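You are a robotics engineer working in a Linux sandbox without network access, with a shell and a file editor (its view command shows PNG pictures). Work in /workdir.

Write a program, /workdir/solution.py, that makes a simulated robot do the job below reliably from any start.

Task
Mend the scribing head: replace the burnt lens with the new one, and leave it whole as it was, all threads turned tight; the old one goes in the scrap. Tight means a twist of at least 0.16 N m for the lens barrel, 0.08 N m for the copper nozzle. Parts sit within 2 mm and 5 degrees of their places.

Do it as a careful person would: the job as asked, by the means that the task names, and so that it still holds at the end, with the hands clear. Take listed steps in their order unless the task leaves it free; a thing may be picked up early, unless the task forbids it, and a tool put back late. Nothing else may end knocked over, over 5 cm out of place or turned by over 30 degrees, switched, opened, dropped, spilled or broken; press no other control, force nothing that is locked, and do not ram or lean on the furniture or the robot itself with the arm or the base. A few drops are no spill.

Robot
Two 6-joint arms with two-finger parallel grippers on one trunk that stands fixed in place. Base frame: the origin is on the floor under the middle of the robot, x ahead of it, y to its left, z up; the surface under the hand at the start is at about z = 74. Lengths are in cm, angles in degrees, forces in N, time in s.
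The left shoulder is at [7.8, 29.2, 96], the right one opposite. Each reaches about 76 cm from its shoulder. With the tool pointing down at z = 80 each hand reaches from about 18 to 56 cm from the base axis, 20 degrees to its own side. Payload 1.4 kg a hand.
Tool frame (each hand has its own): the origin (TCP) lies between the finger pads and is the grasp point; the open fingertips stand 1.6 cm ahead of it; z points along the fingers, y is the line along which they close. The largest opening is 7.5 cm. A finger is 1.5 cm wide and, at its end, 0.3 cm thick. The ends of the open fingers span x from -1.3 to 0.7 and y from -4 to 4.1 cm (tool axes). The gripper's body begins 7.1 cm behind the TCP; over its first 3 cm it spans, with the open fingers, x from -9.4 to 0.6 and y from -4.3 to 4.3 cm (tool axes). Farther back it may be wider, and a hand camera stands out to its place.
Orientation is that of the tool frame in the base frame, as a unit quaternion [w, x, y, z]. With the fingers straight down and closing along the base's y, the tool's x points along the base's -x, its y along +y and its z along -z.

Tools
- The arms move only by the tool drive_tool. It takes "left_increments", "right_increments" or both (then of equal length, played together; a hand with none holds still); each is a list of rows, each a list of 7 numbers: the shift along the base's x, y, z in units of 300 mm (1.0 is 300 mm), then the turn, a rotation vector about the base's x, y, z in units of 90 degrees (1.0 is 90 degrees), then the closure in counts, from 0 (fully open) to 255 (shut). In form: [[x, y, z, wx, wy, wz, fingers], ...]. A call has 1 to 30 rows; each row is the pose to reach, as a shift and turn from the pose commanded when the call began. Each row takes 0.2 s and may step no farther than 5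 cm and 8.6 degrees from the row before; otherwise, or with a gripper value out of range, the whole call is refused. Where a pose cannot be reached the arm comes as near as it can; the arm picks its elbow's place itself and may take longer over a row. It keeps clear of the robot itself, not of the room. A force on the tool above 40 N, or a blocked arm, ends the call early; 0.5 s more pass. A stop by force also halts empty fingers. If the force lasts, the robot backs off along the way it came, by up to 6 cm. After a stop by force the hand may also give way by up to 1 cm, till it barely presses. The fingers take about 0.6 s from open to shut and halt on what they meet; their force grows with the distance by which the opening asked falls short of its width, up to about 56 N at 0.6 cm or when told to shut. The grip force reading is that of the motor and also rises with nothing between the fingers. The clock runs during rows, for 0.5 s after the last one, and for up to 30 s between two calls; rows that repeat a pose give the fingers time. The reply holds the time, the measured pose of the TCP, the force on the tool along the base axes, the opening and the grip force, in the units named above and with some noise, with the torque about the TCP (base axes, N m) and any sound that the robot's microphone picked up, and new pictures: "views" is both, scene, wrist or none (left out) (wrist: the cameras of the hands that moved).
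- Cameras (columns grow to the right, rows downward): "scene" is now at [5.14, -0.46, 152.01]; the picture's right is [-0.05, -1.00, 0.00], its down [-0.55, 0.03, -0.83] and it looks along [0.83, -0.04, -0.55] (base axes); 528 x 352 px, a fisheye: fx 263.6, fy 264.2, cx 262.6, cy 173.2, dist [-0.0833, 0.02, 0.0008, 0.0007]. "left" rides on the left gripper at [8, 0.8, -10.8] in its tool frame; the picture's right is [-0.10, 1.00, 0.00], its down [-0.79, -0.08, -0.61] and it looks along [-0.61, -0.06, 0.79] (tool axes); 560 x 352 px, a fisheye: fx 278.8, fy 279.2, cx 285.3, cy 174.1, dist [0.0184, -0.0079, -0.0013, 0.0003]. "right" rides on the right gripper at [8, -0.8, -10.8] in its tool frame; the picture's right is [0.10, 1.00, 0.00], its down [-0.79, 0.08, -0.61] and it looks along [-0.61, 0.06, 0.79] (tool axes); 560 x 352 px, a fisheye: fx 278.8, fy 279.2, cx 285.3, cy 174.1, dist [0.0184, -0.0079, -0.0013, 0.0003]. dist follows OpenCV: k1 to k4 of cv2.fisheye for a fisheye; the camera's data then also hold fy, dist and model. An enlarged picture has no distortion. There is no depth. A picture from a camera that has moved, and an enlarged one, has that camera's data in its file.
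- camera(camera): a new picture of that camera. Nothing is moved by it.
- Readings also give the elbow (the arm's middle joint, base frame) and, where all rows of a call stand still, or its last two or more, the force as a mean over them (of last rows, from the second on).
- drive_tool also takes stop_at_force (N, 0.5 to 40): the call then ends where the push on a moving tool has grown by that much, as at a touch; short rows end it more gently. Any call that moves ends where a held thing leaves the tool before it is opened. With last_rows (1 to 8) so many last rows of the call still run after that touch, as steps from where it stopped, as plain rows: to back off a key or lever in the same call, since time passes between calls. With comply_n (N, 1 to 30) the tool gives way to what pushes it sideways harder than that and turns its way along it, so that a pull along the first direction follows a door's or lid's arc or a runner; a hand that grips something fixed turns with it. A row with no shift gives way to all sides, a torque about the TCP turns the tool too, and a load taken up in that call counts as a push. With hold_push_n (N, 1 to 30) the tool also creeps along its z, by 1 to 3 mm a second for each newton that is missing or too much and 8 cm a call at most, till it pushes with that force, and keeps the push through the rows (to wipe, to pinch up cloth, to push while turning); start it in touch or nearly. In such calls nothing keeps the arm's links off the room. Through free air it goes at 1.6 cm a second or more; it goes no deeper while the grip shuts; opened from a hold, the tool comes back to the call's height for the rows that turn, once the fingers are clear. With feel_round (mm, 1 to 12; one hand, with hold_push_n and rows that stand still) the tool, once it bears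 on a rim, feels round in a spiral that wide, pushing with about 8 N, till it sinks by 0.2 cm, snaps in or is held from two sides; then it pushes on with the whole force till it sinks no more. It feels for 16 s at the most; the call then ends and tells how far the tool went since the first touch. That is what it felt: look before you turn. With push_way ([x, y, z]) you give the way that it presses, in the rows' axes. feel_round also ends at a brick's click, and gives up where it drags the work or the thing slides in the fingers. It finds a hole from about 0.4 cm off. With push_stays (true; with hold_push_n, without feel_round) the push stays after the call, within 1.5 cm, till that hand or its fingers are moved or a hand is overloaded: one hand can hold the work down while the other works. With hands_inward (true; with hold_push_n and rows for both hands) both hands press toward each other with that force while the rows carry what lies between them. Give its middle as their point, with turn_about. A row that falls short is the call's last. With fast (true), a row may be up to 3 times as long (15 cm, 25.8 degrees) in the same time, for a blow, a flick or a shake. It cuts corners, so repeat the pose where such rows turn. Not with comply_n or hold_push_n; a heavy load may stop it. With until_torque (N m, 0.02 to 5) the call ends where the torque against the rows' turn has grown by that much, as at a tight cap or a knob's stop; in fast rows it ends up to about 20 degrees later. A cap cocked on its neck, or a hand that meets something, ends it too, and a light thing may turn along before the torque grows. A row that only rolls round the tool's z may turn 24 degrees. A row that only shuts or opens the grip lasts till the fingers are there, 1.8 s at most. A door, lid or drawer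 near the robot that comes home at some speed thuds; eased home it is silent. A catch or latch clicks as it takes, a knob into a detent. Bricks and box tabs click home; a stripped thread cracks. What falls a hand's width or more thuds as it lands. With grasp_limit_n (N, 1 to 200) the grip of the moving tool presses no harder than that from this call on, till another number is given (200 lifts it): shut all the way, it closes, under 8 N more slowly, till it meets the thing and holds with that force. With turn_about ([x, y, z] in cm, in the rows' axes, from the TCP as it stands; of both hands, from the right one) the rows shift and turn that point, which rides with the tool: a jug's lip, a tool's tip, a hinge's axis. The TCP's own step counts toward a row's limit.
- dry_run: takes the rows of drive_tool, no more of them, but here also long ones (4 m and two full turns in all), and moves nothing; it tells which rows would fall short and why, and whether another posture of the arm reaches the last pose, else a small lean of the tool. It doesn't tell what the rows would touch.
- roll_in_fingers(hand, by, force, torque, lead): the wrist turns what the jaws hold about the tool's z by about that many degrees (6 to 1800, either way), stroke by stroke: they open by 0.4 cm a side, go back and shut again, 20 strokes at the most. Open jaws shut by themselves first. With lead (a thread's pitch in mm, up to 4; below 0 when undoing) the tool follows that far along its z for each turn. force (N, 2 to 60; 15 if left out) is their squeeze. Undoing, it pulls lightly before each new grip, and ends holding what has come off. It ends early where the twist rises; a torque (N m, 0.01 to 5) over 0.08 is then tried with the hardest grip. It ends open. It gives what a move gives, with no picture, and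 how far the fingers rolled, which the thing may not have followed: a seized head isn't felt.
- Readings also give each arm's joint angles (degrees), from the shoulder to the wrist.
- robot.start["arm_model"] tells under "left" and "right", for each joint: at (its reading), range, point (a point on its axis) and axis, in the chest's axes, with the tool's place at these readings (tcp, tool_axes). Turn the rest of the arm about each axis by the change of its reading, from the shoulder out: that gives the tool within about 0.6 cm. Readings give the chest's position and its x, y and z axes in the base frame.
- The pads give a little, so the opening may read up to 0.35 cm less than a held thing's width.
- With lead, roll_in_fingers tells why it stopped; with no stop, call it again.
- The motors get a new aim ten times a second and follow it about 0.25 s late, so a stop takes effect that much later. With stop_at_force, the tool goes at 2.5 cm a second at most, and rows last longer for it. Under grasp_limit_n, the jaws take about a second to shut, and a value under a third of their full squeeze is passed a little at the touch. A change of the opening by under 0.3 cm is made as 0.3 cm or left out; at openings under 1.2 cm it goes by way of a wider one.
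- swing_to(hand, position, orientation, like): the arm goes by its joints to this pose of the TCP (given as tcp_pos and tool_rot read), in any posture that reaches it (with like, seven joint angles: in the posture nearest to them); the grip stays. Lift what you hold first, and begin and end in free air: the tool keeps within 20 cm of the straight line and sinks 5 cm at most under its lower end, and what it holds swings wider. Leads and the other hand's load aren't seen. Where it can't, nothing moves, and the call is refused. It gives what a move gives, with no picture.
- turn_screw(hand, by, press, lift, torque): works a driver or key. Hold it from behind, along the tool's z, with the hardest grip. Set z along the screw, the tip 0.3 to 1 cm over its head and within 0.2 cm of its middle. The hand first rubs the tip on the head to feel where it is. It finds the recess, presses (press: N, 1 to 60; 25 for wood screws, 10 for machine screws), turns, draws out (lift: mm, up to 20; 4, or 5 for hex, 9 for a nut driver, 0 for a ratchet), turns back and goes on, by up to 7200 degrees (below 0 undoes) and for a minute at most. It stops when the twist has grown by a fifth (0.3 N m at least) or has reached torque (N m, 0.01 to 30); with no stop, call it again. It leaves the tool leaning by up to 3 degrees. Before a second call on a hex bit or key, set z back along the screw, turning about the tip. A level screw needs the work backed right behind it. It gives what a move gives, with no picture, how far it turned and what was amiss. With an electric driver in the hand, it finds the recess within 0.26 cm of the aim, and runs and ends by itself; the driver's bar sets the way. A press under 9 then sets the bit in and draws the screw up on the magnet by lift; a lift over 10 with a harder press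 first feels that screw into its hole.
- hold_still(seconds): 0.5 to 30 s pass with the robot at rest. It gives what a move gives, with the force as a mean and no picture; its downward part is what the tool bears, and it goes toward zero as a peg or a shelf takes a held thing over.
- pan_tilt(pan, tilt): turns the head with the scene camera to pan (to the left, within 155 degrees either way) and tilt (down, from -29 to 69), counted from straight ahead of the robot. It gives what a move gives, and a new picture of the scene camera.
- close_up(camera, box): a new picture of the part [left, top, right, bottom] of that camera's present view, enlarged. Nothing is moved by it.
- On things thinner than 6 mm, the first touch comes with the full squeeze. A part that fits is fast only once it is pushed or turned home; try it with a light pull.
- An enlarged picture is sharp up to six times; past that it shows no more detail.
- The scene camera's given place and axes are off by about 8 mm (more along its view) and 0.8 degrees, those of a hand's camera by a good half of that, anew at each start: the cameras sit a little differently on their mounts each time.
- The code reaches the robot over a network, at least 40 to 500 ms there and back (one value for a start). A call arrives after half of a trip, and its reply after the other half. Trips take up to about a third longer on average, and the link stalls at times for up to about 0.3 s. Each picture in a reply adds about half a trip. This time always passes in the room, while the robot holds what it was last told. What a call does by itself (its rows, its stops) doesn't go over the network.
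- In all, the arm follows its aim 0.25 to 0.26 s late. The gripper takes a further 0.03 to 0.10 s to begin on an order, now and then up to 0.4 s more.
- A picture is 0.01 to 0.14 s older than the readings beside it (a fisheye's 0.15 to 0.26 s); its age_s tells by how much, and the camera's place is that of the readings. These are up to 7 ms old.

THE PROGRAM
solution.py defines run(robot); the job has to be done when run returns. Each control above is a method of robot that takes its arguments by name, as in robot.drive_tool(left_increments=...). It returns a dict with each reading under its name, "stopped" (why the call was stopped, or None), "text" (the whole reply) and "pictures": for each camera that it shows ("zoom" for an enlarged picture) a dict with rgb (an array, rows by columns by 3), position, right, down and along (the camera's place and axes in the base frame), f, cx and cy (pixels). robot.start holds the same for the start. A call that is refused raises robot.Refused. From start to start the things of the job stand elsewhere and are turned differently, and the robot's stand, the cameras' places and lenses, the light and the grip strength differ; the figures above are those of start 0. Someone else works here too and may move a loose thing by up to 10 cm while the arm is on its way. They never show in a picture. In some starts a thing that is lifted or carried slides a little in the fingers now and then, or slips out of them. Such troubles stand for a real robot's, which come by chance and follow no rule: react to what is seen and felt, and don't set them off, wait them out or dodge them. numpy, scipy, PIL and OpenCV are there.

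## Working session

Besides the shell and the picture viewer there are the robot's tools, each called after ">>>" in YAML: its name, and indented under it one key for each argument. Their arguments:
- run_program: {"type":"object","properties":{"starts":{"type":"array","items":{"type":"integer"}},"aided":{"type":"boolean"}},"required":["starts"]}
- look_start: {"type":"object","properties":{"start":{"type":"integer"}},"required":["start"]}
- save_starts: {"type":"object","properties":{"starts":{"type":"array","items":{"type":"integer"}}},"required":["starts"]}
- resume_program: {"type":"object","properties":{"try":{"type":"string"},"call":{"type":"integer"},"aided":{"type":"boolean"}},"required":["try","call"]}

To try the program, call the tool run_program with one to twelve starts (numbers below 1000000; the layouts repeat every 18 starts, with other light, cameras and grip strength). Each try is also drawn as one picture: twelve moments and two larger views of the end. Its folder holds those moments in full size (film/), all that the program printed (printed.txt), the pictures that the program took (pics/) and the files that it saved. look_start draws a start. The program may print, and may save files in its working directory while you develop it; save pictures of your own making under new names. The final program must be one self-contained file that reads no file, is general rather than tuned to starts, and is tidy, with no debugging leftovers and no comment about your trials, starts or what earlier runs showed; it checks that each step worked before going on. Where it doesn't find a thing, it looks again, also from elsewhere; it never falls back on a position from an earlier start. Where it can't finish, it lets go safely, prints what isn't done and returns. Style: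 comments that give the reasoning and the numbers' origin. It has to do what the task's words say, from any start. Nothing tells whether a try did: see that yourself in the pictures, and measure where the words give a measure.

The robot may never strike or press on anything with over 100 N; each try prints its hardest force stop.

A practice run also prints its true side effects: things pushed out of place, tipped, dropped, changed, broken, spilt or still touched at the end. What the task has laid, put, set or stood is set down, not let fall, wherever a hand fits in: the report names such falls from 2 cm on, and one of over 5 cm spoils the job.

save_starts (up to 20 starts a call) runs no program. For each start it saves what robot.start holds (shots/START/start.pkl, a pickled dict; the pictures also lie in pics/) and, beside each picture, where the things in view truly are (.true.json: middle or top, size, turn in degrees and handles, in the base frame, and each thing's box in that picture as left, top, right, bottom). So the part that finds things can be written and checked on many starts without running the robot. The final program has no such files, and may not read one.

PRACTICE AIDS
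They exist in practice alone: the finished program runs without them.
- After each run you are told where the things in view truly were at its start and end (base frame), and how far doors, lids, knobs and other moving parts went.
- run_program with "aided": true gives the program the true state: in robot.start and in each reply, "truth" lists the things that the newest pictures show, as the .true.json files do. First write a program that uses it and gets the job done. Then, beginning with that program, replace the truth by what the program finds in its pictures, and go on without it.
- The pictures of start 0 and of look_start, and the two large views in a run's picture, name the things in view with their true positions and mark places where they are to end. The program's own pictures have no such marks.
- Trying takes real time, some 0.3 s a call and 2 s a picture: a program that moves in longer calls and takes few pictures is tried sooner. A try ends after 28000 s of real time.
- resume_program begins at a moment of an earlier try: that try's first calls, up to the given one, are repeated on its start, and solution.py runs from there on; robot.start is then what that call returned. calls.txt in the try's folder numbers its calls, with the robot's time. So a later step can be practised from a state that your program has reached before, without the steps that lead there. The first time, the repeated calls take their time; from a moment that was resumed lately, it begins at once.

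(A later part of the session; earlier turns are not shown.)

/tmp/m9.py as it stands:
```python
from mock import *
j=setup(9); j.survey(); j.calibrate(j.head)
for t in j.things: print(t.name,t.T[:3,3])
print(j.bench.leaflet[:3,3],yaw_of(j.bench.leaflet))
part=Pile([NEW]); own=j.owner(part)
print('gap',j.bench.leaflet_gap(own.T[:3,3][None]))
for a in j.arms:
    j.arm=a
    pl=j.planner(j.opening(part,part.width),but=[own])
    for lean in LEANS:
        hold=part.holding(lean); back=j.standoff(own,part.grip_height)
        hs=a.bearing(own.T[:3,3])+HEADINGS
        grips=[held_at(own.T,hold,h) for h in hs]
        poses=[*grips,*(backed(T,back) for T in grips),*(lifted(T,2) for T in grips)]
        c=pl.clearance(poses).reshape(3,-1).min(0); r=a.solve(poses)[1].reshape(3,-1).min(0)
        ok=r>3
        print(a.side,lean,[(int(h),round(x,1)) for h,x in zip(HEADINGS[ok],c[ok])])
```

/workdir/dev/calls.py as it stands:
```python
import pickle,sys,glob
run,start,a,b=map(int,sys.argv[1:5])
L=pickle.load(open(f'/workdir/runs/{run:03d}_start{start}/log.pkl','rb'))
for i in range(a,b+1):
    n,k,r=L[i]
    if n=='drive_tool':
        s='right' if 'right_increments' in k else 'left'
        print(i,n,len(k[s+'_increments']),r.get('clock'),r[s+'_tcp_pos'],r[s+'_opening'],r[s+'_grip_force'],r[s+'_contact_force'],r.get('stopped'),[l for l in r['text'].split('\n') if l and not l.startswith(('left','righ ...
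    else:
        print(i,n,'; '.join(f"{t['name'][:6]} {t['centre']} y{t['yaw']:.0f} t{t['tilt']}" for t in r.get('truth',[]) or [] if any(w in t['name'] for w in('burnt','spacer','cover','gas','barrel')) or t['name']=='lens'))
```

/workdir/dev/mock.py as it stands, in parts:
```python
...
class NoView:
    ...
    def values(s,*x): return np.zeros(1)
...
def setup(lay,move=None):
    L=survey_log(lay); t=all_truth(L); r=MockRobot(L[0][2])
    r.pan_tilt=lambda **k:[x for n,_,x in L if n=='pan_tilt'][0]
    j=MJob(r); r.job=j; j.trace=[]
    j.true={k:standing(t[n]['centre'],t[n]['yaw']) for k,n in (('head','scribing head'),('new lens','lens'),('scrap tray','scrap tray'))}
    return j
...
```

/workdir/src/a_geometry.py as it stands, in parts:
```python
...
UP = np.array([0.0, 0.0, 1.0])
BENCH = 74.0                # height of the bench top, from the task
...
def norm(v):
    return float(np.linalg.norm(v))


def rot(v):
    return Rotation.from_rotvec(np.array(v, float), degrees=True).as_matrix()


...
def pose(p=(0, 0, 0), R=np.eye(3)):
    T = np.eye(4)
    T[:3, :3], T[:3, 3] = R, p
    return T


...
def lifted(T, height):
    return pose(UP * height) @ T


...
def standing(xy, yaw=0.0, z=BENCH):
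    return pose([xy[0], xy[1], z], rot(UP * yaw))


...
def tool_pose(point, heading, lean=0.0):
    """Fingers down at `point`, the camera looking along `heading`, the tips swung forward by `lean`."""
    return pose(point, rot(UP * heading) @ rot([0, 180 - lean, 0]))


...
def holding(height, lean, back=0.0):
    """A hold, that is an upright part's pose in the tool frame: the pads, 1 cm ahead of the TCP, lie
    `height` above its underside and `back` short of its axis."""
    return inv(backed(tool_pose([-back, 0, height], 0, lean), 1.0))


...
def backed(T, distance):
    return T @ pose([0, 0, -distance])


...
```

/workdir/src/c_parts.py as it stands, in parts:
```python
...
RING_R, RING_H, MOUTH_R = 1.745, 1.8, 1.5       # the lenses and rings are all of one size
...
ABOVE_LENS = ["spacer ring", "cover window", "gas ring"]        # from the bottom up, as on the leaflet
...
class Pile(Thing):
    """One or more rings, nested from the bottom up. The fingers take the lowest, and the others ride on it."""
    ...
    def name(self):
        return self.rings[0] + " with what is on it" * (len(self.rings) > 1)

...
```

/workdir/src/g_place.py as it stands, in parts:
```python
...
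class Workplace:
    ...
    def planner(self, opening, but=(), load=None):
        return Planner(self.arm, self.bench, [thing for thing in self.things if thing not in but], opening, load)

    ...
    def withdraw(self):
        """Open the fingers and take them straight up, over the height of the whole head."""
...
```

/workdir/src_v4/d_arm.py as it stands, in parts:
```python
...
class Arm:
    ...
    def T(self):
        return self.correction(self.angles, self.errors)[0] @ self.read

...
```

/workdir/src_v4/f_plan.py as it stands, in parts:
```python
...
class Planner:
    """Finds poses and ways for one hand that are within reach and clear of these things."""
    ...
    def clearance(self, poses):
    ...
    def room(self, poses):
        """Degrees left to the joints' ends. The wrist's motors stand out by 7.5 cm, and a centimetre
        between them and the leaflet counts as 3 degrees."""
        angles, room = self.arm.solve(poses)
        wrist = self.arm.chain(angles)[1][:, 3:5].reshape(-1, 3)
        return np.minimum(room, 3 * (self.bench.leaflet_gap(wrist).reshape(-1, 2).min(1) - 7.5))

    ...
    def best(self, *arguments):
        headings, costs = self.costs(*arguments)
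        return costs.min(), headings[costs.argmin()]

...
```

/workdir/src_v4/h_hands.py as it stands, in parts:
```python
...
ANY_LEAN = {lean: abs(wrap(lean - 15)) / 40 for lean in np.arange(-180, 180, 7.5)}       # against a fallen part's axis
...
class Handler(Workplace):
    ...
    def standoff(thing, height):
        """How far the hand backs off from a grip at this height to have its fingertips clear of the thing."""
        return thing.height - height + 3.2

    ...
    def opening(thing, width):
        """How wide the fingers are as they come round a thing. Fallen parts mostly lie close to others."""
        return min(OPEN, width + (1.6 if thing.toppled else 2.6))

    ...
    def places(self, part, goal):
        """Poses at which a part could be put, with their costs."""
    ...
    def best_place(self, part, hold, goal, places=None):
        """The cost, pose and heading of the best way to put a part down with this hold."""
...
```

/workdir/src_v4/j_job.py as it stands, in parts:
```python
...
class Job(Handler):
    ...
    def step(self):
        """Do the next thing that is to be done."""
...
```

```bash
cd /workdir; cat > dev/slides.py <<'EOF'
import pickle,sys,glob,re,numpy as np
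from scipy.spatial.transform import Rotation as Ro
# true position of held parts relative to the read TCP, between consecutive pictures
for d in sorted(glob.glob('/workdir/runs/*_start*')):
    run=int(d.split('/')[-1][:3])
    if run<int(sys.argv[1]) or 22<=run<=31: continue
    try: L=pickle.load(open(d+'/log.pkl','rb'))
    except Exception: continue
    state=None; last={}; ncarry=0
    for i,(n,k,r) in enumerate(L):
        if n=='drive_tool':
            s='right' if 'right_increments' in k else 'left'
            cl=k[s+'_increments'][-1][-1]
            if cl!=255: last={}
            w,x,y,z=r[s+'_tool_rot']; state=(np.array(r[s+'_tcp_pos']),Ro.from_quat([x,y,z,w]),cl,r[s+'_opening'],r[s+'_grip_force'])
            if r.get('stopped') and 'left' in r['stopped'].replace('left hand',''): print(d[-12:],i,'STOP',r['stopped'][:110],r[s+'_tcp_pos'],r[s+'_opening'],r[s+'_grip_force'])
        elif state and state[2]==255:
            for t in r.get('truth',[]) or []:
                if 'centre' in t and any(w in t['name'] for w in('lens','ring','window')) and 'coaster' not in t['name']:
                    rel=np.array(t['centre'])-state[0]
                    if np.linalg.norm(rel[:2])<3.5 and -3.5<rel[2]<4 or t['name'] in last:
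                        if t['name'] in last and abs(rel[2]-last[t['name']][2])>0.45 and t['centre'][2]>0 and abs(t['centre'][2]-last[t['name']][3])>0.3 and abs(t['centre'][2]-last[t['name']][3])<50:
                            print(d[-12:],i,t['name'],'rel',last[t['name']][:3].round(1),'->',rel.round(1),'tilt',t['tilt'],state[3:])
                        last[t['name']]=np.r_[rel,t['centre'][2]]
EOF
python3 dev/slides.py 15 | cut -c1-190 | head -60; grep -l "slipped" runs/0{1,2,3}*/printed.txt
```

```text
/016_start23 182 STOP stopped in row 8 (left hand): the held thing left the tool; the commanded pose is now the measured one [33.91, 4.28, 89.81] 1.12 0.1
/020_start73 83 STOP the held thing left the tool [38.34, -9.48, 82.63] 0.0 41.6
/020_start73 84 spacer ring rel [ 0.2 -1.  -0.6] -> [ 1.7  0.1 -6.9] tilt 90 (0.0, 41.6)
/020_start73 84 cover window rel [ 0.2 -1.   0.8] -> [ 3.1  0.1 -6.9] tilt 90 (0.0, 41.6)
/020_start73 84 gas ring rel [ 0.1 -1.   2.2] -> [ 8.2  0.1 -7.7] tilt 180 (0.0, 41.6)
/020_start73 84 burnt lens rel [ 0.2 -1.  -2. ] -> [-0.1 -0.  -6.8] tilt 90 (0.0, 41.6)
/020_start74 87 STOP the held thing left the tool [30.57, -21.88, 78.01] 3.36 14.9
/020_start74 88 spacer ring rel [-0.2  0.5  0.1] -> [-0.2  0.4 -1.7] tilt 0 (3.36, 14.9)
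/020_start74 88 burnt lens rel [-0.2  0.5 -1.3] -> [-0.2  0.4 -3.1] tilt 0 (3.36, 14.9)
/020_start74 89 cover window rel [-0.2  0.5  1.5] -> [-0.2  0.4 -0.3] tilt 0 (3.36, 14.9)
/020_start74 89 gas ring rel [-0.2  0.6  2.9] -> [-0.2  0.4  1.1] tilt 0 (3.36, 14.9)
/020_start74 109 STOP the held thing left the tool [40.81, -16.16, 82.83] 0.09 0.0
/020_start76 70 STOP the held thing left the tool [30.19, -12.68, 88.45] 0.0 40.4
/020_start76 71 lens barrel rel [ 0.5 -0.2 -0.7] -> [  6.5  -6.2 -12.2] tilt 90 (0.0, 40.4)
/020_start76 89 STOP the held thing left the tool [29.8, -6.48, 78.29] 3.38 14.2
/020_start76 90 spacer ring rel [ 0.3 -0.2 -0.2] -> [ 0.3 -0.2 -2. ] tilt 0 (3.38, 14.2)
/020_start76 90 cover window rel [ 0.3 -0.2  1.2] -> [ 0.3 -0.2 -0.6] tilt 0 (3.38, 14.2)
/020_start76 90 gas ring rel [ 0.3 -0.2  2.6] -> [ 0.3 -0.2  0.8] tilt 0 (3.38, 14.2)
/020_start76 90 burnt lens rel [ 0.3 -0.2 -1.6] -> [ 0.3 -0.2 -3.4] tilt 0 (3.38, 14.2)
/020_start77 87 STOP the held thing left the tool [31.7, 10.47, 83.57] 3.94 9.3
/020_start77 88 spacer ring rel [ 0.3 -0.5 -0.1] -> [-0.5 -1.  -2. ] tilt 41 (3.94, 9.3)
/020_start77 117 STOP the held thing left the tool [30.28, 11.15, 82.33] 0.0 0.0
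/020_start82 68 STOP the held thing left the tool [32.09, -9.79, 90.27] 0.0 22.1
/020_start82 69 lens barrel rel [ 0.3 -0.3 -0.9] -> [ -4.9   1.5 -14. ] tilt 90 (0.0, 22.1)
/020_start82 85 STOP the held thing left the tool [34.23, -12.72, 81.32] 1.7 0.0
/020_start82 86 spacer ring rel [ 0.3 -0.3 -0.1] -> [-0.9 -0.2 -5.6] tilt 90 (1.7, 0.0)
/020_start82 86 cover window rel [ 0.3 -0.3  1.3] -> [-1.5 -1.5 -5.6] tilt 90 (1.7, 0.0)
/020_start82 86 gas ring rel [ 0.3 -0.3  2.7] -> [-1.9 -2.9 -5.5] tilt 90 (1.7, 0.0)
/020_start82 86 burnt lens rel [ 0.3 -0.3 -1.5] -> [-0.2  1.3 -5.6] tilt 90 (1.7, 0.0)
/020_start83 120 STOP the held thing left the tool [35.23, -11.19, 83.56] 0.0 42.3
/020_start83 121 spacer ring rel [-0.2  0.5 -1.5] -> [-1.9  1.2 -8.7] tilt 0 (0.0, 42.3)
/020_start83 121 cover window rel [-0.2  0.5 -0.1] -> [-1.8  0.9 -7.4] tilt 8 (0.0, 42.3)
/020_start83 121 gas ring rel [-0.2  0.5  1.3] -> [-1.8  0.8 -6. ] tilt 8 (0.0, 42.3)
/021_start96 161 STOP stopped in row 7 (left hand): the held thing left the tool; the commanded pose is now the measured one [48.62, 17.91, 85.48] 0.0 40.8
033_start142 91 spacer ring rel [-0.1  0.2  0. ] -> [-2.  -0.2 -3.5] tilt 180 (3.37, 11.5)
033_start142 91 cover window rel [-0.1  0.2  1.4] -> [-0.1  0.2 -1.8] tilt 4 (3.37, 11.5)
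033_start142 91 gas ring rel [-0.1  0.2  2.8] -> [0.  0.3 0.1] tilt 3 (3.37, 11.5)
runs/016_start23/printed.txt
runs/020_start73/printed.txt
runs/020_start74/printed.txt
runs/020_start76/printed.txt
runs/020_start77/printed.txt
runs/020_start82/printed.txt
runs/020_start83/printed.txt
runs/021_start96/printed.txt
```

```bash
cd /workdir; cat dev/mkr.sh dev/res.py dev/r4.py dev/r2.py; sed -n '84,92p' runs/033_start142/calls.txt | cut -c1-200; python3 dev/calls.py 21 96 155 162 | cut -c1-250; python3 dev/calls.py 16 23 176 183 | cut -c1-250
```

```text
#!/bin/bash
# usage: mkr.sh RUN UPTO STATE script
cd /workdir; (echo "RUN='$1'; UPTO=$2; STATE=$3"; cat dev/res.py dev/$4.py) > /tmp/r.py; dev/mk.sh dev/trace.py /tmp/r.py
# resume after a drop: the survey and calibration are replayed from the old log (development only)
def resumed(robot):
    import re
    old=pickle.load(open(f'/workdir/runs/{RUN}/log.pkl','rb'))
    end=int(re.search(r'(\d+)  unscrew',open(f'/workdir/runs/{RUN}/dbg.txt').read()).group(1))
    spy=SPY[0]=Spy(robot); spy.start=old[0][2]; LOG[0]=old[0]; spy._old=old[:end+1]
    job=Job(spy); job.survey(); job.calibrate(job.head); assert len(LOG)==end+1,(len(LOG),end)
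    for _,_,r in old[:UPTO+1]:
        for t in r.get('truth',[]) or []: spy.truth[t['name']]=t
    r=spy.hold_still(seconds=0.5)
    for a in job.arms: a.take(r); a.command=a.read; a.closure=int(255*(1-a.opening/OPEN))
    job.head.rings,job.head.barrel=[[BURNT,*ABOVE_LENS],[],[NEW],[NEW,*ABOVE_LENS]][STATE],None
    job.head.thread.undone=THREAD; job.things=[job.head,job.tray]; job.unsure=True; job.mishap=job.arm.T[:3,3]
    return spy,job
def run(robot):
    try:
        spy,job=resumed(robot); job.fallen=True; say('RESUMED'); job.work()
    except Exception:
        print('FAILED',traceback.format_exc().strip().split('\n')[-1][-150:]); say(' < '.join(f'{f.name}:{f.lineno}' for f in traceback.extract_tb(sys.exc_info()[2])[::-1] if f.name!='g'),sys.exc_info()[1])
    finally: save(); pickle.dump(FITS,open('fits.pkl','wb'))
# drops parts on purpose, to practise recovery
def run(robot):
    rng=np.random.default_rng(int(abs(robot.start['left_joint angles'][0]*1000+robot.start['left_contact_force'][0]*10))+SEED)
    done=set(); first=FIRST[rng.integers(len(FIRST))]; order=[]
    _travel=Workplace.travel
    def travel(self,goal):
        arm=self.arm; key=arm.load and (arm.load.name,len(self.head.rings),NEW in self.head.rings)
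        if key and key not in order: order.append(key)
        if not key or key in done or order.index(key)<first or len(done)>=MAXDROP: return _travel(self,goal)
        done.add(key); spy=SPY[0]; real=spy._r
        class R:
            def __getattr__(s,n): return getattr(real,n)
            def drive_tool(s,**k):
                spy._r=real; nm=arm.side+'_increments'; rows=[list(r) for r in k[nm]]; n=int(rng.integers(0,len(rows)-1))
                rows=(rows+rows[-1:]*6)[:n+3]; w=int(255*(1-(arm.load.width+0.45)/OPEN))
                for r in rows[n:]: r[6]=w
                rows+=[rows[-1][:6]+[w]]*2+[rows[-1][:6]+[255]]*4
                k[nm]=rows[:30]; r=real.drive_tool(**k); r['stopped']='the held thing left the tool'
                print('DROP',len(LOG),key[0],'row',n,'of',len(k[nm]),'from',(arm.command[2,3]+30*rows[n][2]-arm.T[2,3]+(arm.T@arm.load.hold)[2,3]-BENCH).round(1))
                return r
        spy._r=R(); before=arm.load
        try: return _travel(self,goal)
        except Trouble:
            spy.truth.clear(); spy.close_up(camera='scene',box=[150,60,380,220]); arm.glance()
            print('   ','; '.join(f"{n[:8]} z{t['centre'][2]} t{t['tilt']}" for n,t in spy.truth.items() if 'centre' in t and any(w in n for w in('lens','ring','window')) and 'coaster' not in n)); raise
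    Workplace.travel=travel
    _find=Job.find_missing
    def find(self):
        try: _find(self)
        except Trouble as e: raise RuntimeError(str(e))
    Job.find_missing=find
    traced(robot,lambda robot:Job(robot).work())
84 153.6 s drive_tool
85 154.6 s drive_tool
86 157.9 s drive_tool
87 159.3 s drive_tool
88 159.4 s close_up
89 161.1 s drive_tool
90 165.1 s drive_tool
91 165.2 s close_up
92 167.0 s drive_tool
155 drive_tool 9 289.3 [47.08, 25.54, 87.94] 7.24 0.2 [0.2, 0.0, -0.1] None []
156 close_up lens [47.7, 3.3, 79.7] y-132 t0; lens b [49.6, 25.3, 78.4] y34 t0
157 drive_tool 9 292.5 [49.44, 25.19, 79.27] 7.24 0.0 [-1.5, 0.2, 1.7] None []
158 close_up lens [47.7, 3.3, 79.7] y-132 t0; lens b [49.6, 25.3, 78.4] y34 t0
159 drive_tool 4 295.7 [49.5, 25.14, 79.22] 4.59 42.0 [0.3, 0.4, 0.8] None []
160 drive_tool 4 297.4 [49.33, 25.23, 80.99] 4.59 41.6 [-1.7, 0.4, -3.0] None []
161 drive_tool 18 301.5 [48.62, 17.91, 85.48] 0.0 40.8 [-2.0, -0.3, 0.0] stopped in row 7 (left hand): the held thing left the tool; the commanded pose is now the measured one ['stopped in row 7 (left hand): the held thing left the tool; the commande
162 drive_tool 3 303.4 [48.61, 17.93, 85.46] 5.85 0.0 [-1.0, 0.6, -0.7] None []
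176 close_up lens [29.8, 8.4, 79.7] y-27 t0; lens b [37.7, -1.6, 78.4] y75 t0
177 drive_tool 2 300.6 [37.75, -1.11, 79.1] 7.22 0.1 [-2.0, 1.3, 1.0] None []
178 drive_tool 2 301.8 [37.53, -0.97, 78.99] 7.22 0.0 [-0.2, -0.4, -1.3] None []
179 drive_tool 2 303.0 [37.63, -1.09, 79.1] 7.22 0.1 [3.8, -3.6, -0.4] None []
180 drive_tool 4 305.3 [37.61, -1.07, 79.07] 4.61 44.8 [0.3, -0.3, 0.9] None []
181 drive_tool 4 306.9 [37.45, -0.89, 80.71] 4.61 44.4 [0.3, -1.2, -3.1] None []
182 drive_tool 14 310.3 [33.91, 4.28, 89.81] 1.12 0.1 [0.4, -0.3, -0.2] stopped in row 8 (left hand): the held thing left the tool; the commanded pose is now the measured one ['stopped in row 8 (left hand): the held thing left the tool; the commandedTraceback (most recent call last):
  File "/workdir/dev/calls.py", line 5, in <module>
    n,k,r=L[i]
          ~^^^
IndexError: list index out of range
```

```bash
cd /workdir; cat > solution.py <<'EOF'
import pickle
def run(robot):
    L=pickle.load(open('/workdir/runs/033_start142/log.pkl','rb'))
    for i in range(86,92):
        n,k,_=L[i]; k=dict(k)
        if 'grasp_limit_n' in k: k['grasp_limit_n']=45
        r=getattr(robot,n)(**k)
        if n=='drive_tool': print(i,r['clock'],r['right_tcp_pos'],r['right_opening'],r['right_grip_force'],r['stopped'])
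        else: print(i,'; '.join(f"{t['name'][:6]} {t['centre']} t{t['tilt']}" for t in r.get('truth',[]) if any(w in t['name'] for w in('burnt','spacer','cover','gas'))))
EOF
```

```text
(no output)
```

>>> resume_program:
  try: "033_start142"
  call: 85
  aided: true

```text
start 142: the program ran to its end; ended at 164 s after 6 calls; force stops 0; side effects: lh gas is still touched; picture: runs/034_start142/film.png
truly, at the start (base frame, cm): scribing head middle [31.0, -11.5, 76.6], turned -19.0 degrees; lens middle [30.7, -22.6, 74.9], turned -145.0 degrees; lens barrel middle [31.0, -11.5, 82.7], turned -19.0 degrees; copper nozzle middle [31.0, -11.5, 87.5], turned -19.0 degrees; scrap top [32.3, 6.4, 74.4], turned -143.0 degrees; lens coaster middle [38.5, -21.0, 74.3], turned -90.0 degrees; red hose plug middle [30.3, 41.8, 74.7], turned -180.0 degrees; yellow hose plug middle [34.5, 43.3, 74.7], turned -180.0 degrees; green hose plug middle [26.1, 43.3, 74.7], turned -180.0 degrees; white hose plug middle [38.7, 41.8, 74.7], turned -180.0 degrees; blue hose plug middle [42.9, 43.3, 74.7], turned -180.0 degrees; scrap tray middle [32.3, 6.4, 75.1], turned 37.0 degrees; leaflet middle [55.0, 0.6, 88.3], turned -89.0 degrees
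truly, at the end (base frame, cm): scribing head middle [30.9, -11.3, 76.6], turned -17.0 degrees; lens middle [30.7, -22.6, 74.9], turned -145.0 degrees; spacer ring middle [37.0, -6.5, 75.7], turned -44.0 degrees; cover window middle [38.0, -5.6, 75.7], turned -44.0 degrees; gas ring middle [40.7, -3.3, 76.5], turned -24.0 degrees; lens barrel middle [42.7, -29.1, 78.4], turned 15.0 degrees; copper nozzle middle [42.7, -29.1, 83.2], turned 15.0 degrees; burnt lens middle [33.7, -7.9, 75.6], turned -12.0 degrees; scrap top [32.3, 6.4, 74.4], turned -143.0 degrees; scrap tray middle [32.3, 6.4, 75.1], turned 37.0 degrees; leaflet middle [55.0, 0.6, 88.3], turned -89.0 degrees; lens coaster middle [38.5, -21.0, 74.3], turned -90.0 degrees; red hose plug middle [30.3, 41.8, 74.7], turned -180.0 degrees; green hose plug middle [26.1, 43.3, 74.7], turned -180.0 degrees; yellow hose plug middle [34.5, 43.3, 74.7], turned -180.0 degrees; white hose plug middle [38.7, 41.8, 74.7], turned -180.0 degrees
86 157.5 [31.04, -11.5, 81.1] 3.38 43.2 None
87 158.9 [30.95, -11.48, 81.91] 3.38 43.6 None
88 spacer [30.8, -11.4, 81.9] t0; cover  [30.8, -11.4, 83.3] t0; gas ri [30.8, -11.4, 84.7] t0; burnt  [30.8, -11.4, 80.5] t0
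89 160.3 [31.03, -11.47, 82.85] 3.38 42.9 None
90 163.4 [40.93, -3.53, 78.32] 3.29 42.1 None
91 spacer [37.0, -6.5, 75.7] t90; cover  [38.0, -5.6, 75.7] t90; gas ri [40.7, -3.3, 76.5] t39
```

```bash
cd /workdir; sed -n '/put_on new lens/,/pick spacer/p' runs/033_start139/dbg.txt | sed -E 's/ with what is on it/+/g; s/ genuine / g/; s/  +/ /g; s/\[ /[/g' | cut -c1-200 | tail -22; cat dev/mock2.py | head -60; cat dev/m9.py
```

```text
 98 fit head 0.74 d [-0.09 0.08 0.08 0.29 0.64 -0.3 ] at [36.53 6.83 74.13]
 98 off [0.09 -0.14 1.91]
 100 fit new lens 0.71 d [0.03 0.03 -0.03 -0.45 0.49 0. ] at [36.55 6.8 79.61] gTrue
 100 fit head 0.80 d [0.09 0. -0.04 -0.84 -0.98 0.08] at [36.62 6.83 74.09]
 100 off [-0.03 -0.08 0.73]
 101 lag [-0.05 0.06 0.24 0.32 -0.08 0.16] F [0.7 -1.25 3.51] M 0.01 hd -37.0 z 81.5
 102 fit new lens 0.75 d [-0. -0.09 -0.16 0.21 0.23 -0. ] at [36.56 6.82 78.76] gTrue
 102 fit head 0.84 d [-0.03 -0.04 0.01 -0.39 -0.09 -0.06] at [36.59 6.79 74.1 ]
 102 off [0.01 -0.06 -0.14]
 105 fit head 0.81 d [-0.01 0.03 0.03 0.48 0.22 0.06] at [36.58 6.83 74.13]
 105 fit head 0.90 d [-0. 0. 0. 0.01 0.06 -0. ] at [36.58 6.83 74.14]
 105 fit new lens 0.84 d [-0.12 0.11 0.14 3.8 2.67 -0. ] at [36.44 6.99 79.07] gTrue
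 105 check True ['new'] False askew True
 105 !! the new lens does not seem to sit right
 107 inspect t 203.8
 107 route 4 to [31.37 12.15 92.03] hd -45 lean 16 clear 1.8
 109 fit head 0.97 d [0.16 0.04 -0.27 0.64 0.04 0.47] at [36.74 6.87 73.87]
 109 fit head 0.99 d [-0.05 0.04 0.11 -0.15 0.36 -0.19] at [36.68 6.91 73.98]
 109 fit new lens 0.96 d [-0.05 0.01 -0.05 0.43 0.22 -0. ] at [36.64 6.92 78.73] gTrue
 109 check True ['new'] False askew False
 109 TRUE head [38.0, 7.0, 76.6] y-38 t0; lens [37.9, 7.0, 79.7] y-165 t0; barrel [35.9, -4.6, 78.4] y24 t0; spacer [28.0, 15.0, 76.3] y-70 t0; cover [28.0, 15.0, 77.7] y-70 t0; gas [28.0, 15.0, 79.1]
 109 pick spacer ring+ head t None
# random fallen parts: can the planner stand them up?
from mock import *
import io, contextlib
kind=sys.argv[1]; rng=np.random.default_rng(1)
for lay in map(int,sys.argv[2:]):
    j0=setup(lay)
    for i in range(4): j0.step()       # barrel on the bench
    res=[]; t0=time.time(); rng=np.random.default_rng(lay)
    for trial in range(3):
        j=setup(lay); 
        for i in range(4): j.step()
        j.head.rings=[]; j.withdraw()
        if kind=='barrel': part=j.barrel; j.things.remove(part)
        else: part=Pile([ABOVE_LENS[1]])
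        part.toppled=True
        for _ in range(1000):
            xy=j.head.T[:2,3]+rng.normal(0,9,2)
            R=pose(UP*RING_H,rot([180,0,0])) if kind=='inv' else pose(UP*part.width/2,rot([0,90,0]))@spin(0,-part.height/2)
            part.T=standing(xy,rng.uniform(0,360))@R
            pts=np.vstack(part.solids(part.T))
            if j.bench.at(j.bench.room,xy[None])[0]>1 and all(t.distance(pts).min()>0.3 for t in j.things): break
        j.things.append(part); n=0; out=''
        a=j.arm; info=f"[{' '.join(f'{t.name[:4]} {t.distance(pts).min():.1f}' for t in j.things if t is not part and t.distance(pts).min()<8)} leaf {j.bench.leaflet_gap(pts).min():.0f} dist {a.distance(xy):.0f} axis {wrap(np.degrees(np.arctan2(part.T[1,2],part.T[0,2]))-a.bearing(xy)):.0f}]"
        if len(sys.argv)==3 and trial!=int(os.environ.get('TR',trial)): continue
        try:
            while part.toppled and n<5: j.tidy(); n+=1
            out=str(n) if not part.toppled else 'LOOP'
        except Trouble as e: out=f'X{n}:{str(e)[-12:]}'
        res.append(out+('' if out.isdigit() else f'@{xy.round()}{info}'))
    print(lay,kind,*res,f'{time.time()-t0:.0f}s',flush=True)
from mock import *
import cProfile,pstats
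j=setup(1)
for i in range(4): j.step()
j.head.rings=[]; j.withdraw()
part=Pile([ABOVE_LENS[1]]); part.toppled=True; part.T=standing((36,1))@pose(UP*RING_H,rot([180,0,0])); j.things.append(part)
def go():
    for n in range(3):
        t0=time.time(); j.tidy(); print(part.T[:3,3],part.T[:3,2],time.time()-t0,flush=True)
        if not part.toppled: break
cProfile.run('go()','/tmp/p'); pstats.Stats('/tmp/p').sort_stats('cumtime').print_stats(22)
```

```bash
cd /workdir/dev; cat mock.py | head -70; cat > m10.py <<'EOF'
from mock import *
j=setup(1)
for i in range(4): j.step()
arm=j.arm; print(arm.side,arm.limits.tolist())
j.bench.leaflet=None
part=Pile([ABOVE_LENS[1]]); part.toppled=True
pl=Planner(arm,j.bench,[],5.3)
for dist in (22,28,34,40,46,52):
  xy=arm.shoulder[:2]+dist*rot(UP*25)[:2,0]
  row=[]
  for dh in (0,45,90):
    ok=[]
    for lean in np.arange(-70,71,2.5):
        g=backed(tool_pose([*xy,BENCH+1.3],25+dh,lean),1.0)
        P=[g,backed(g,3.5),lifted(g,2)]
        c,r=pl.clearance(P).min(),pl.room(P).min()
        if c>0.4 and r>3: ok.append(lean)
    row.append(f'{dh}: {min(ok)}..{max(ok)}' if ok else f'{dh}: none')
  print(dist,row)
for h in (0.9,1.3,1.75,2.5):
  print(h,[(lean,round(pl.clearance([backed(tool_pose([35,-10,BENCH+h],0,lean),1.0)])[0]-1.5,2)) for lean in (-50,-45,-40,-35,-30,0,40,45,50,55)])
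EOF
python3 m10.py | sed 's/np.float64//g'
```

```text
from tools import *
import time, os
CACHE='/workdir/dev/bench.pkl'
class MockRobot:
    class Refused(Exception): pass
    def __init__(s,start): s.start=start; s.rows=0; s.calls=0
def mock_send(arm,rows,**o):
    arm.robot.rows+=len(rows); arm.robot.calls+=1
    stopped=None
    arm.read=arm.command=rows[-1]; arm.angles=arm.solve([rows[-1]])[0][0]
    arm.opening=arm.load.width if arm.load else OPEN*(1-arm.closure/255); arm.moment=np.array([0,0,1.0]); arm.force=np.array([0,0,9.0]); return stopped
def mock_squeeze(arm,force,width): arm.closure=int(255*(1-width/OPEN)); arm.opening=width; return True
Arm.send=mock_send; Arm.squeeze=mock_squeeze; Arm.find_fingers=lambda s:True; Arm.learn=lambda s,v,f,st:f.T
Arm.glance=lambda s:None
import tools
tools.refine=lambda v,o,T,*a,**k:Fit(T,1.0)
Head.guess=lambda s,v,T,*a:T
class NoView:
    def covered(s,x): return s
    def coloured(s,x): return 0
    def values(s,*x): return np.zeros(1)
class MJob(Job):
    def look(s,*t,**k):
        s.robot.looks=getattr(s.robot,'looks',0)+1
        if s.arm.load: s.arm.load.T=s.arm.T@s.arm.load.hold
        return NoView()
    def fit(s,view,thing,*a,**k): return True
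    def scene_views(s): return iter([])
    def scan(s,views,things,near=None):
        for t in things: t.T=s.true[t.name]; s.things.append(t)
        return True
    def check_head(s,v): return True
    def came_along(s,o,part): s.look(); return False
    def off_seat(s,part): s.look(); return np.zeros(3)
    def travel(s,goal):
        a=s.arm; t0=time.time(); p=s.planner(a.opening,load=a.load); r=p.route(goal,2.0 if a.load else 3.0)
        s.trace.append(f"{(a.load.name[:3] if a.load else '')}({goal[0,3]:.0f},{goal[1,3]:.0f},{goal[2,3]:.0f} h{wrap(heading_of(goal)-a.bearing(goal[:3,3])):.0f} l{np.degrees(np.arcsin(goal[2,0])):.0f} n{len(r)}"+(f" {time.time()-t0:.1f}s" if time.time()-t0>1 else '')+")")
        a.follow(r)
def setup(lay,move=None):
    L=survey_log(lay); t=all_truth(L); r=MockRobot(L[0][2])
    r.pan_tilt=lambda **k:[x for n,_,x in L if n=='pan_tilt'][0]
    j=MJob(r); r.job=j; j.trace=[]
    j.true={k:standing(t[n]['centre'],t[n]['yaw']) for k,n in (('head','scribing head'),('new lens','lens'),('scrap tray','scrap tray'))}
    return j
if __name__=='__main__':
    import traceback
    for lay in map(int,sys.argv[2:]):
        j=setup(lay); t0=time.time()
        try: j.work(); res='ok'
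        except Trouble as e: res='TROUBLE '+str(e)+' '+' < '.join(f.name for f in traceback.extract_tb(e.__traceback__)[::-1])
        print(lay,j.arm.side,res,f'{time.time()-t0:.0f}s rows {j.robot.rows} calls {j.robot.calls} looks {j.robot.looks}',' '.join(j.trace) if sys.argv[1]=='v' or res!='ok' else '',flush=True)
right [[-148.0, 173.0], [-88.0, 118.0], [2.0, 175.0], [-88.0, 88.0], [2.0, 178.0], [-118.0, 118.0]]
22 ['0: -45.0..-5.0', '45: -50.0..30.0', '90: 20.0..32.5']
28 ['0: -35.0..15.0', '45: -42.5..55.0', '90: -45.0..37.5']
34 ['0: -25.0..55.0', '45: -32.5..55.0', '90: -50.0..42.5']
40 ['0: -15.0..55.0', '45: -22.5..55.0', '90: -50.0..45.0']
46 ['0: -2.5..55.0', '45: -7.5..55.0', '90: -47.5..50.0']
52 ['0: 10.0..55.0', '45: 7.5..55.0', '90: -10.0..25.0']
0.9 [(-50, (-1.48)), (-45, (-0.44)), (-40, (0.16)), (-35, (0.16)), (-30, (0.17)), (0, (0.34)), (40, (-1.17)), (45, (-1.49)), (50, (-1.68)), (55, (-1.75))]
1.3 [(-50, (-1.08)), (-45, (-0.04)), (-40, (0.56)), (-35, (0.56)), (-30, (0.57)), (0, (0.74)), (40, (-1.17)), (45, (-1.49)), (50, (-1.68)), (55, (-1.75))]
1.75 [(-50, (-0.63)), (-45, (0.41)), (-40, (1.01)), (-35, (1.01)), (-30, (1.02)), (0, (1.19)), (40, (-1.17)), (45, (-1.49)), (50, (-1.68)), (55, (-1.75))]
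2.5 [(-50, (0.12)), (-45, (1.16)), (-40, (1.76)), (-35, (1.76)), (-30, (1.77)), (0, (1.94)), (40, (-1.17)), (45, (-1.49)), (50, (-1.68)), (55, (-1.75))]
```

```bash
cd /workdir/dev; cat > m11.py <<'EOF'
from mock import *
j=setup(1)
for i in range(4): j.step()
j.head.rings=[]; j.withdraw()
part=Pile([ABOVE_LENS[1]]); part.toppled=True; part.T=standing((36,1))@pose(UP*RING_H,rot([180,0,0])); j.things.append(part)
print([(t.name,t.T[:2,3]) for t in j.things], j.bench.leaflet[:2,3], j.arm.side)
back=j.standoff(part,1.6)
pl=j.planner(j.opening(part,part.width),but=[part])
print('pick',[(l,round(c[0],1),round(c[1])) for l in ANY_LEAN for c in [pl.best(part.T,part.holding(l),back,2)] if np.isfinite(c[0])])
P=j.places(part,j.arm)
print([(round(c,1),p[:2,3].round().tolist(),p[:3,2].round(1).tolist()) for c,p in P if np.isfinite(c)])
for l in (-142.5,-135,-127.5,127.5,135,142.5):
    print(l,j.best_place(part,part.holding(l),j.arm,[x for x in P if x[0]<50])[0])
EOF
python3 m11.py | sed 's/np.float64//g'; cd ..; python3 - <<'EOF'
import pickle,cv2,numpy as np
L=pickle.load(open('/workdir/runs/033_start142/log.pkl','rb'))
ims=[cv2.resize(list(L[i][2]['pictures'].values())[0]['rgb'],None,fx=1.5,fy=1.5) for i in (103,118,122,136)]
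cv2.imwrite('/workdir/pics/m.png',np.vstack([np.hstack(ims[:2]),np.hstack(ims[2:])])[...,::-1])
EOF
```

```text
[('head', array([33.2, -6.2])), ('scrap tray', array([40.7, 15.5])), ('new lens', array([ 50.5, -28.8])), ('barrel', array([ 33.2, -20.2])), ('cover window', array([36.,  1.]))] [53.91  2.53] right
pick [((-180.0), (0.0), 46), ((-172.5), (0.2), 22), ((-165.0), (0.7), 30), ((-157.5), (1.5), 30), ((-150.0), (2.1), -18), ((-142.5), (2.5), -34), ((-135.0), (2.5), -34), ((-127.5), (2.7), -34), ((142.5), (2.6), 134), ((150.0), (2.6), 126), ((157.5), (2.2), 118), ((165.0), (1.2), -2), ((172.5), (0.2), 22)]
[(np.float32(1.6), [45.0, -10.0], [0.0, 0.0, 1.0]), (np.float32(1.8), [47.0, -8.0], [0.0, 0.0, 1.0]), (np.float32(1.9), [45.0, -8.0], [0.0, 0.0, 1.0]), (np.float32(2.1), [47.0, -12.0], [0.0, 0.0, 1.0]), (np.float32(2.4), [45.0, -6.0], [0.0, 0.0, 1.0]), (np.float32(2.4), [47.0, -2.0], [0.0, 0.0, 1.0]), (np.float32(2.6), [45.0, 2.0], [0.0, 0.0, 1.0]), (np.float32(2.8), [49.0, -4.0], [0.0, 0.0, 1.0]), (np.float32(3.2), [43.0, 2.0], [0.0, 0.0, 1.0]), (np.float32(3.3), [29.0, 6.0], [0.0, 0.0, 1.0]), (np.float32(3.4), [29.0, 8.0], [0.0, 0.0, 1.0]), (np.float32(3.5), [43.0, 4.0], [0.0, 0.0, 1.0]), ((12.9), [46.0, -11.0], [-0.7, 0.7, 0.0]), ((10.9), [45.0, -9.0], [-0.0, -1.0, 0.0]), ((11.9), [46.0, -9.0], [-0.7, 0.7, 0.0]), ((11.2), [45.0, -7.0], [-0.0, -1.0, 0.0]), ((13.0), [46.0, -7.0], [-0.7, 0.7, 0.0]), ((11.5), [45.0, -5.0], [-0.0, -1.0, 0.0]), ((12.9), [46.0, 1.0], [-0.7, 0.7, 0.0]), ((11.7), [46.0, 2.0], [-1.0, 0.0, 0.0]), ((11.8), [45.0, 3.0], [-0.0, -1.0, 0.0]), ((13.5), [44.0, 1.0], [-0.7, 0.7, 0.0]), ((12.1), [44.0, 2.0], [-1.0, 0.0, 0.0]), ((12.2), [43.0, 3.0], [-0.0, -1.0, 0.0]), ((14.1), [29.0, 8.0], [0.7, -0.7, 0.0]), (np.float32(51.6), [45.0, -10.0], [0.0,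 -0.0, -1.0]), (np.float32(51.9), [45.0, -8.0], [0.0, -0.0, -1.0]), (np.float32(52.4), [45.0, -6.0], [0.0, -0.0, -1.0]), (np.float32(52.6), [45.0, 2.0], [0.0, -0.0, -1.0]), (np.float32(53.2), [43.0, 2.0], [0.0, -0.0, -1.0]), (np.float32(53.4), [29.0, 8.0], [0.0, -0.0, -1.0])]
-142.5 inf
-135 inf
-127.5 inf
127.5 inf
135 inf
142.5 inf
```

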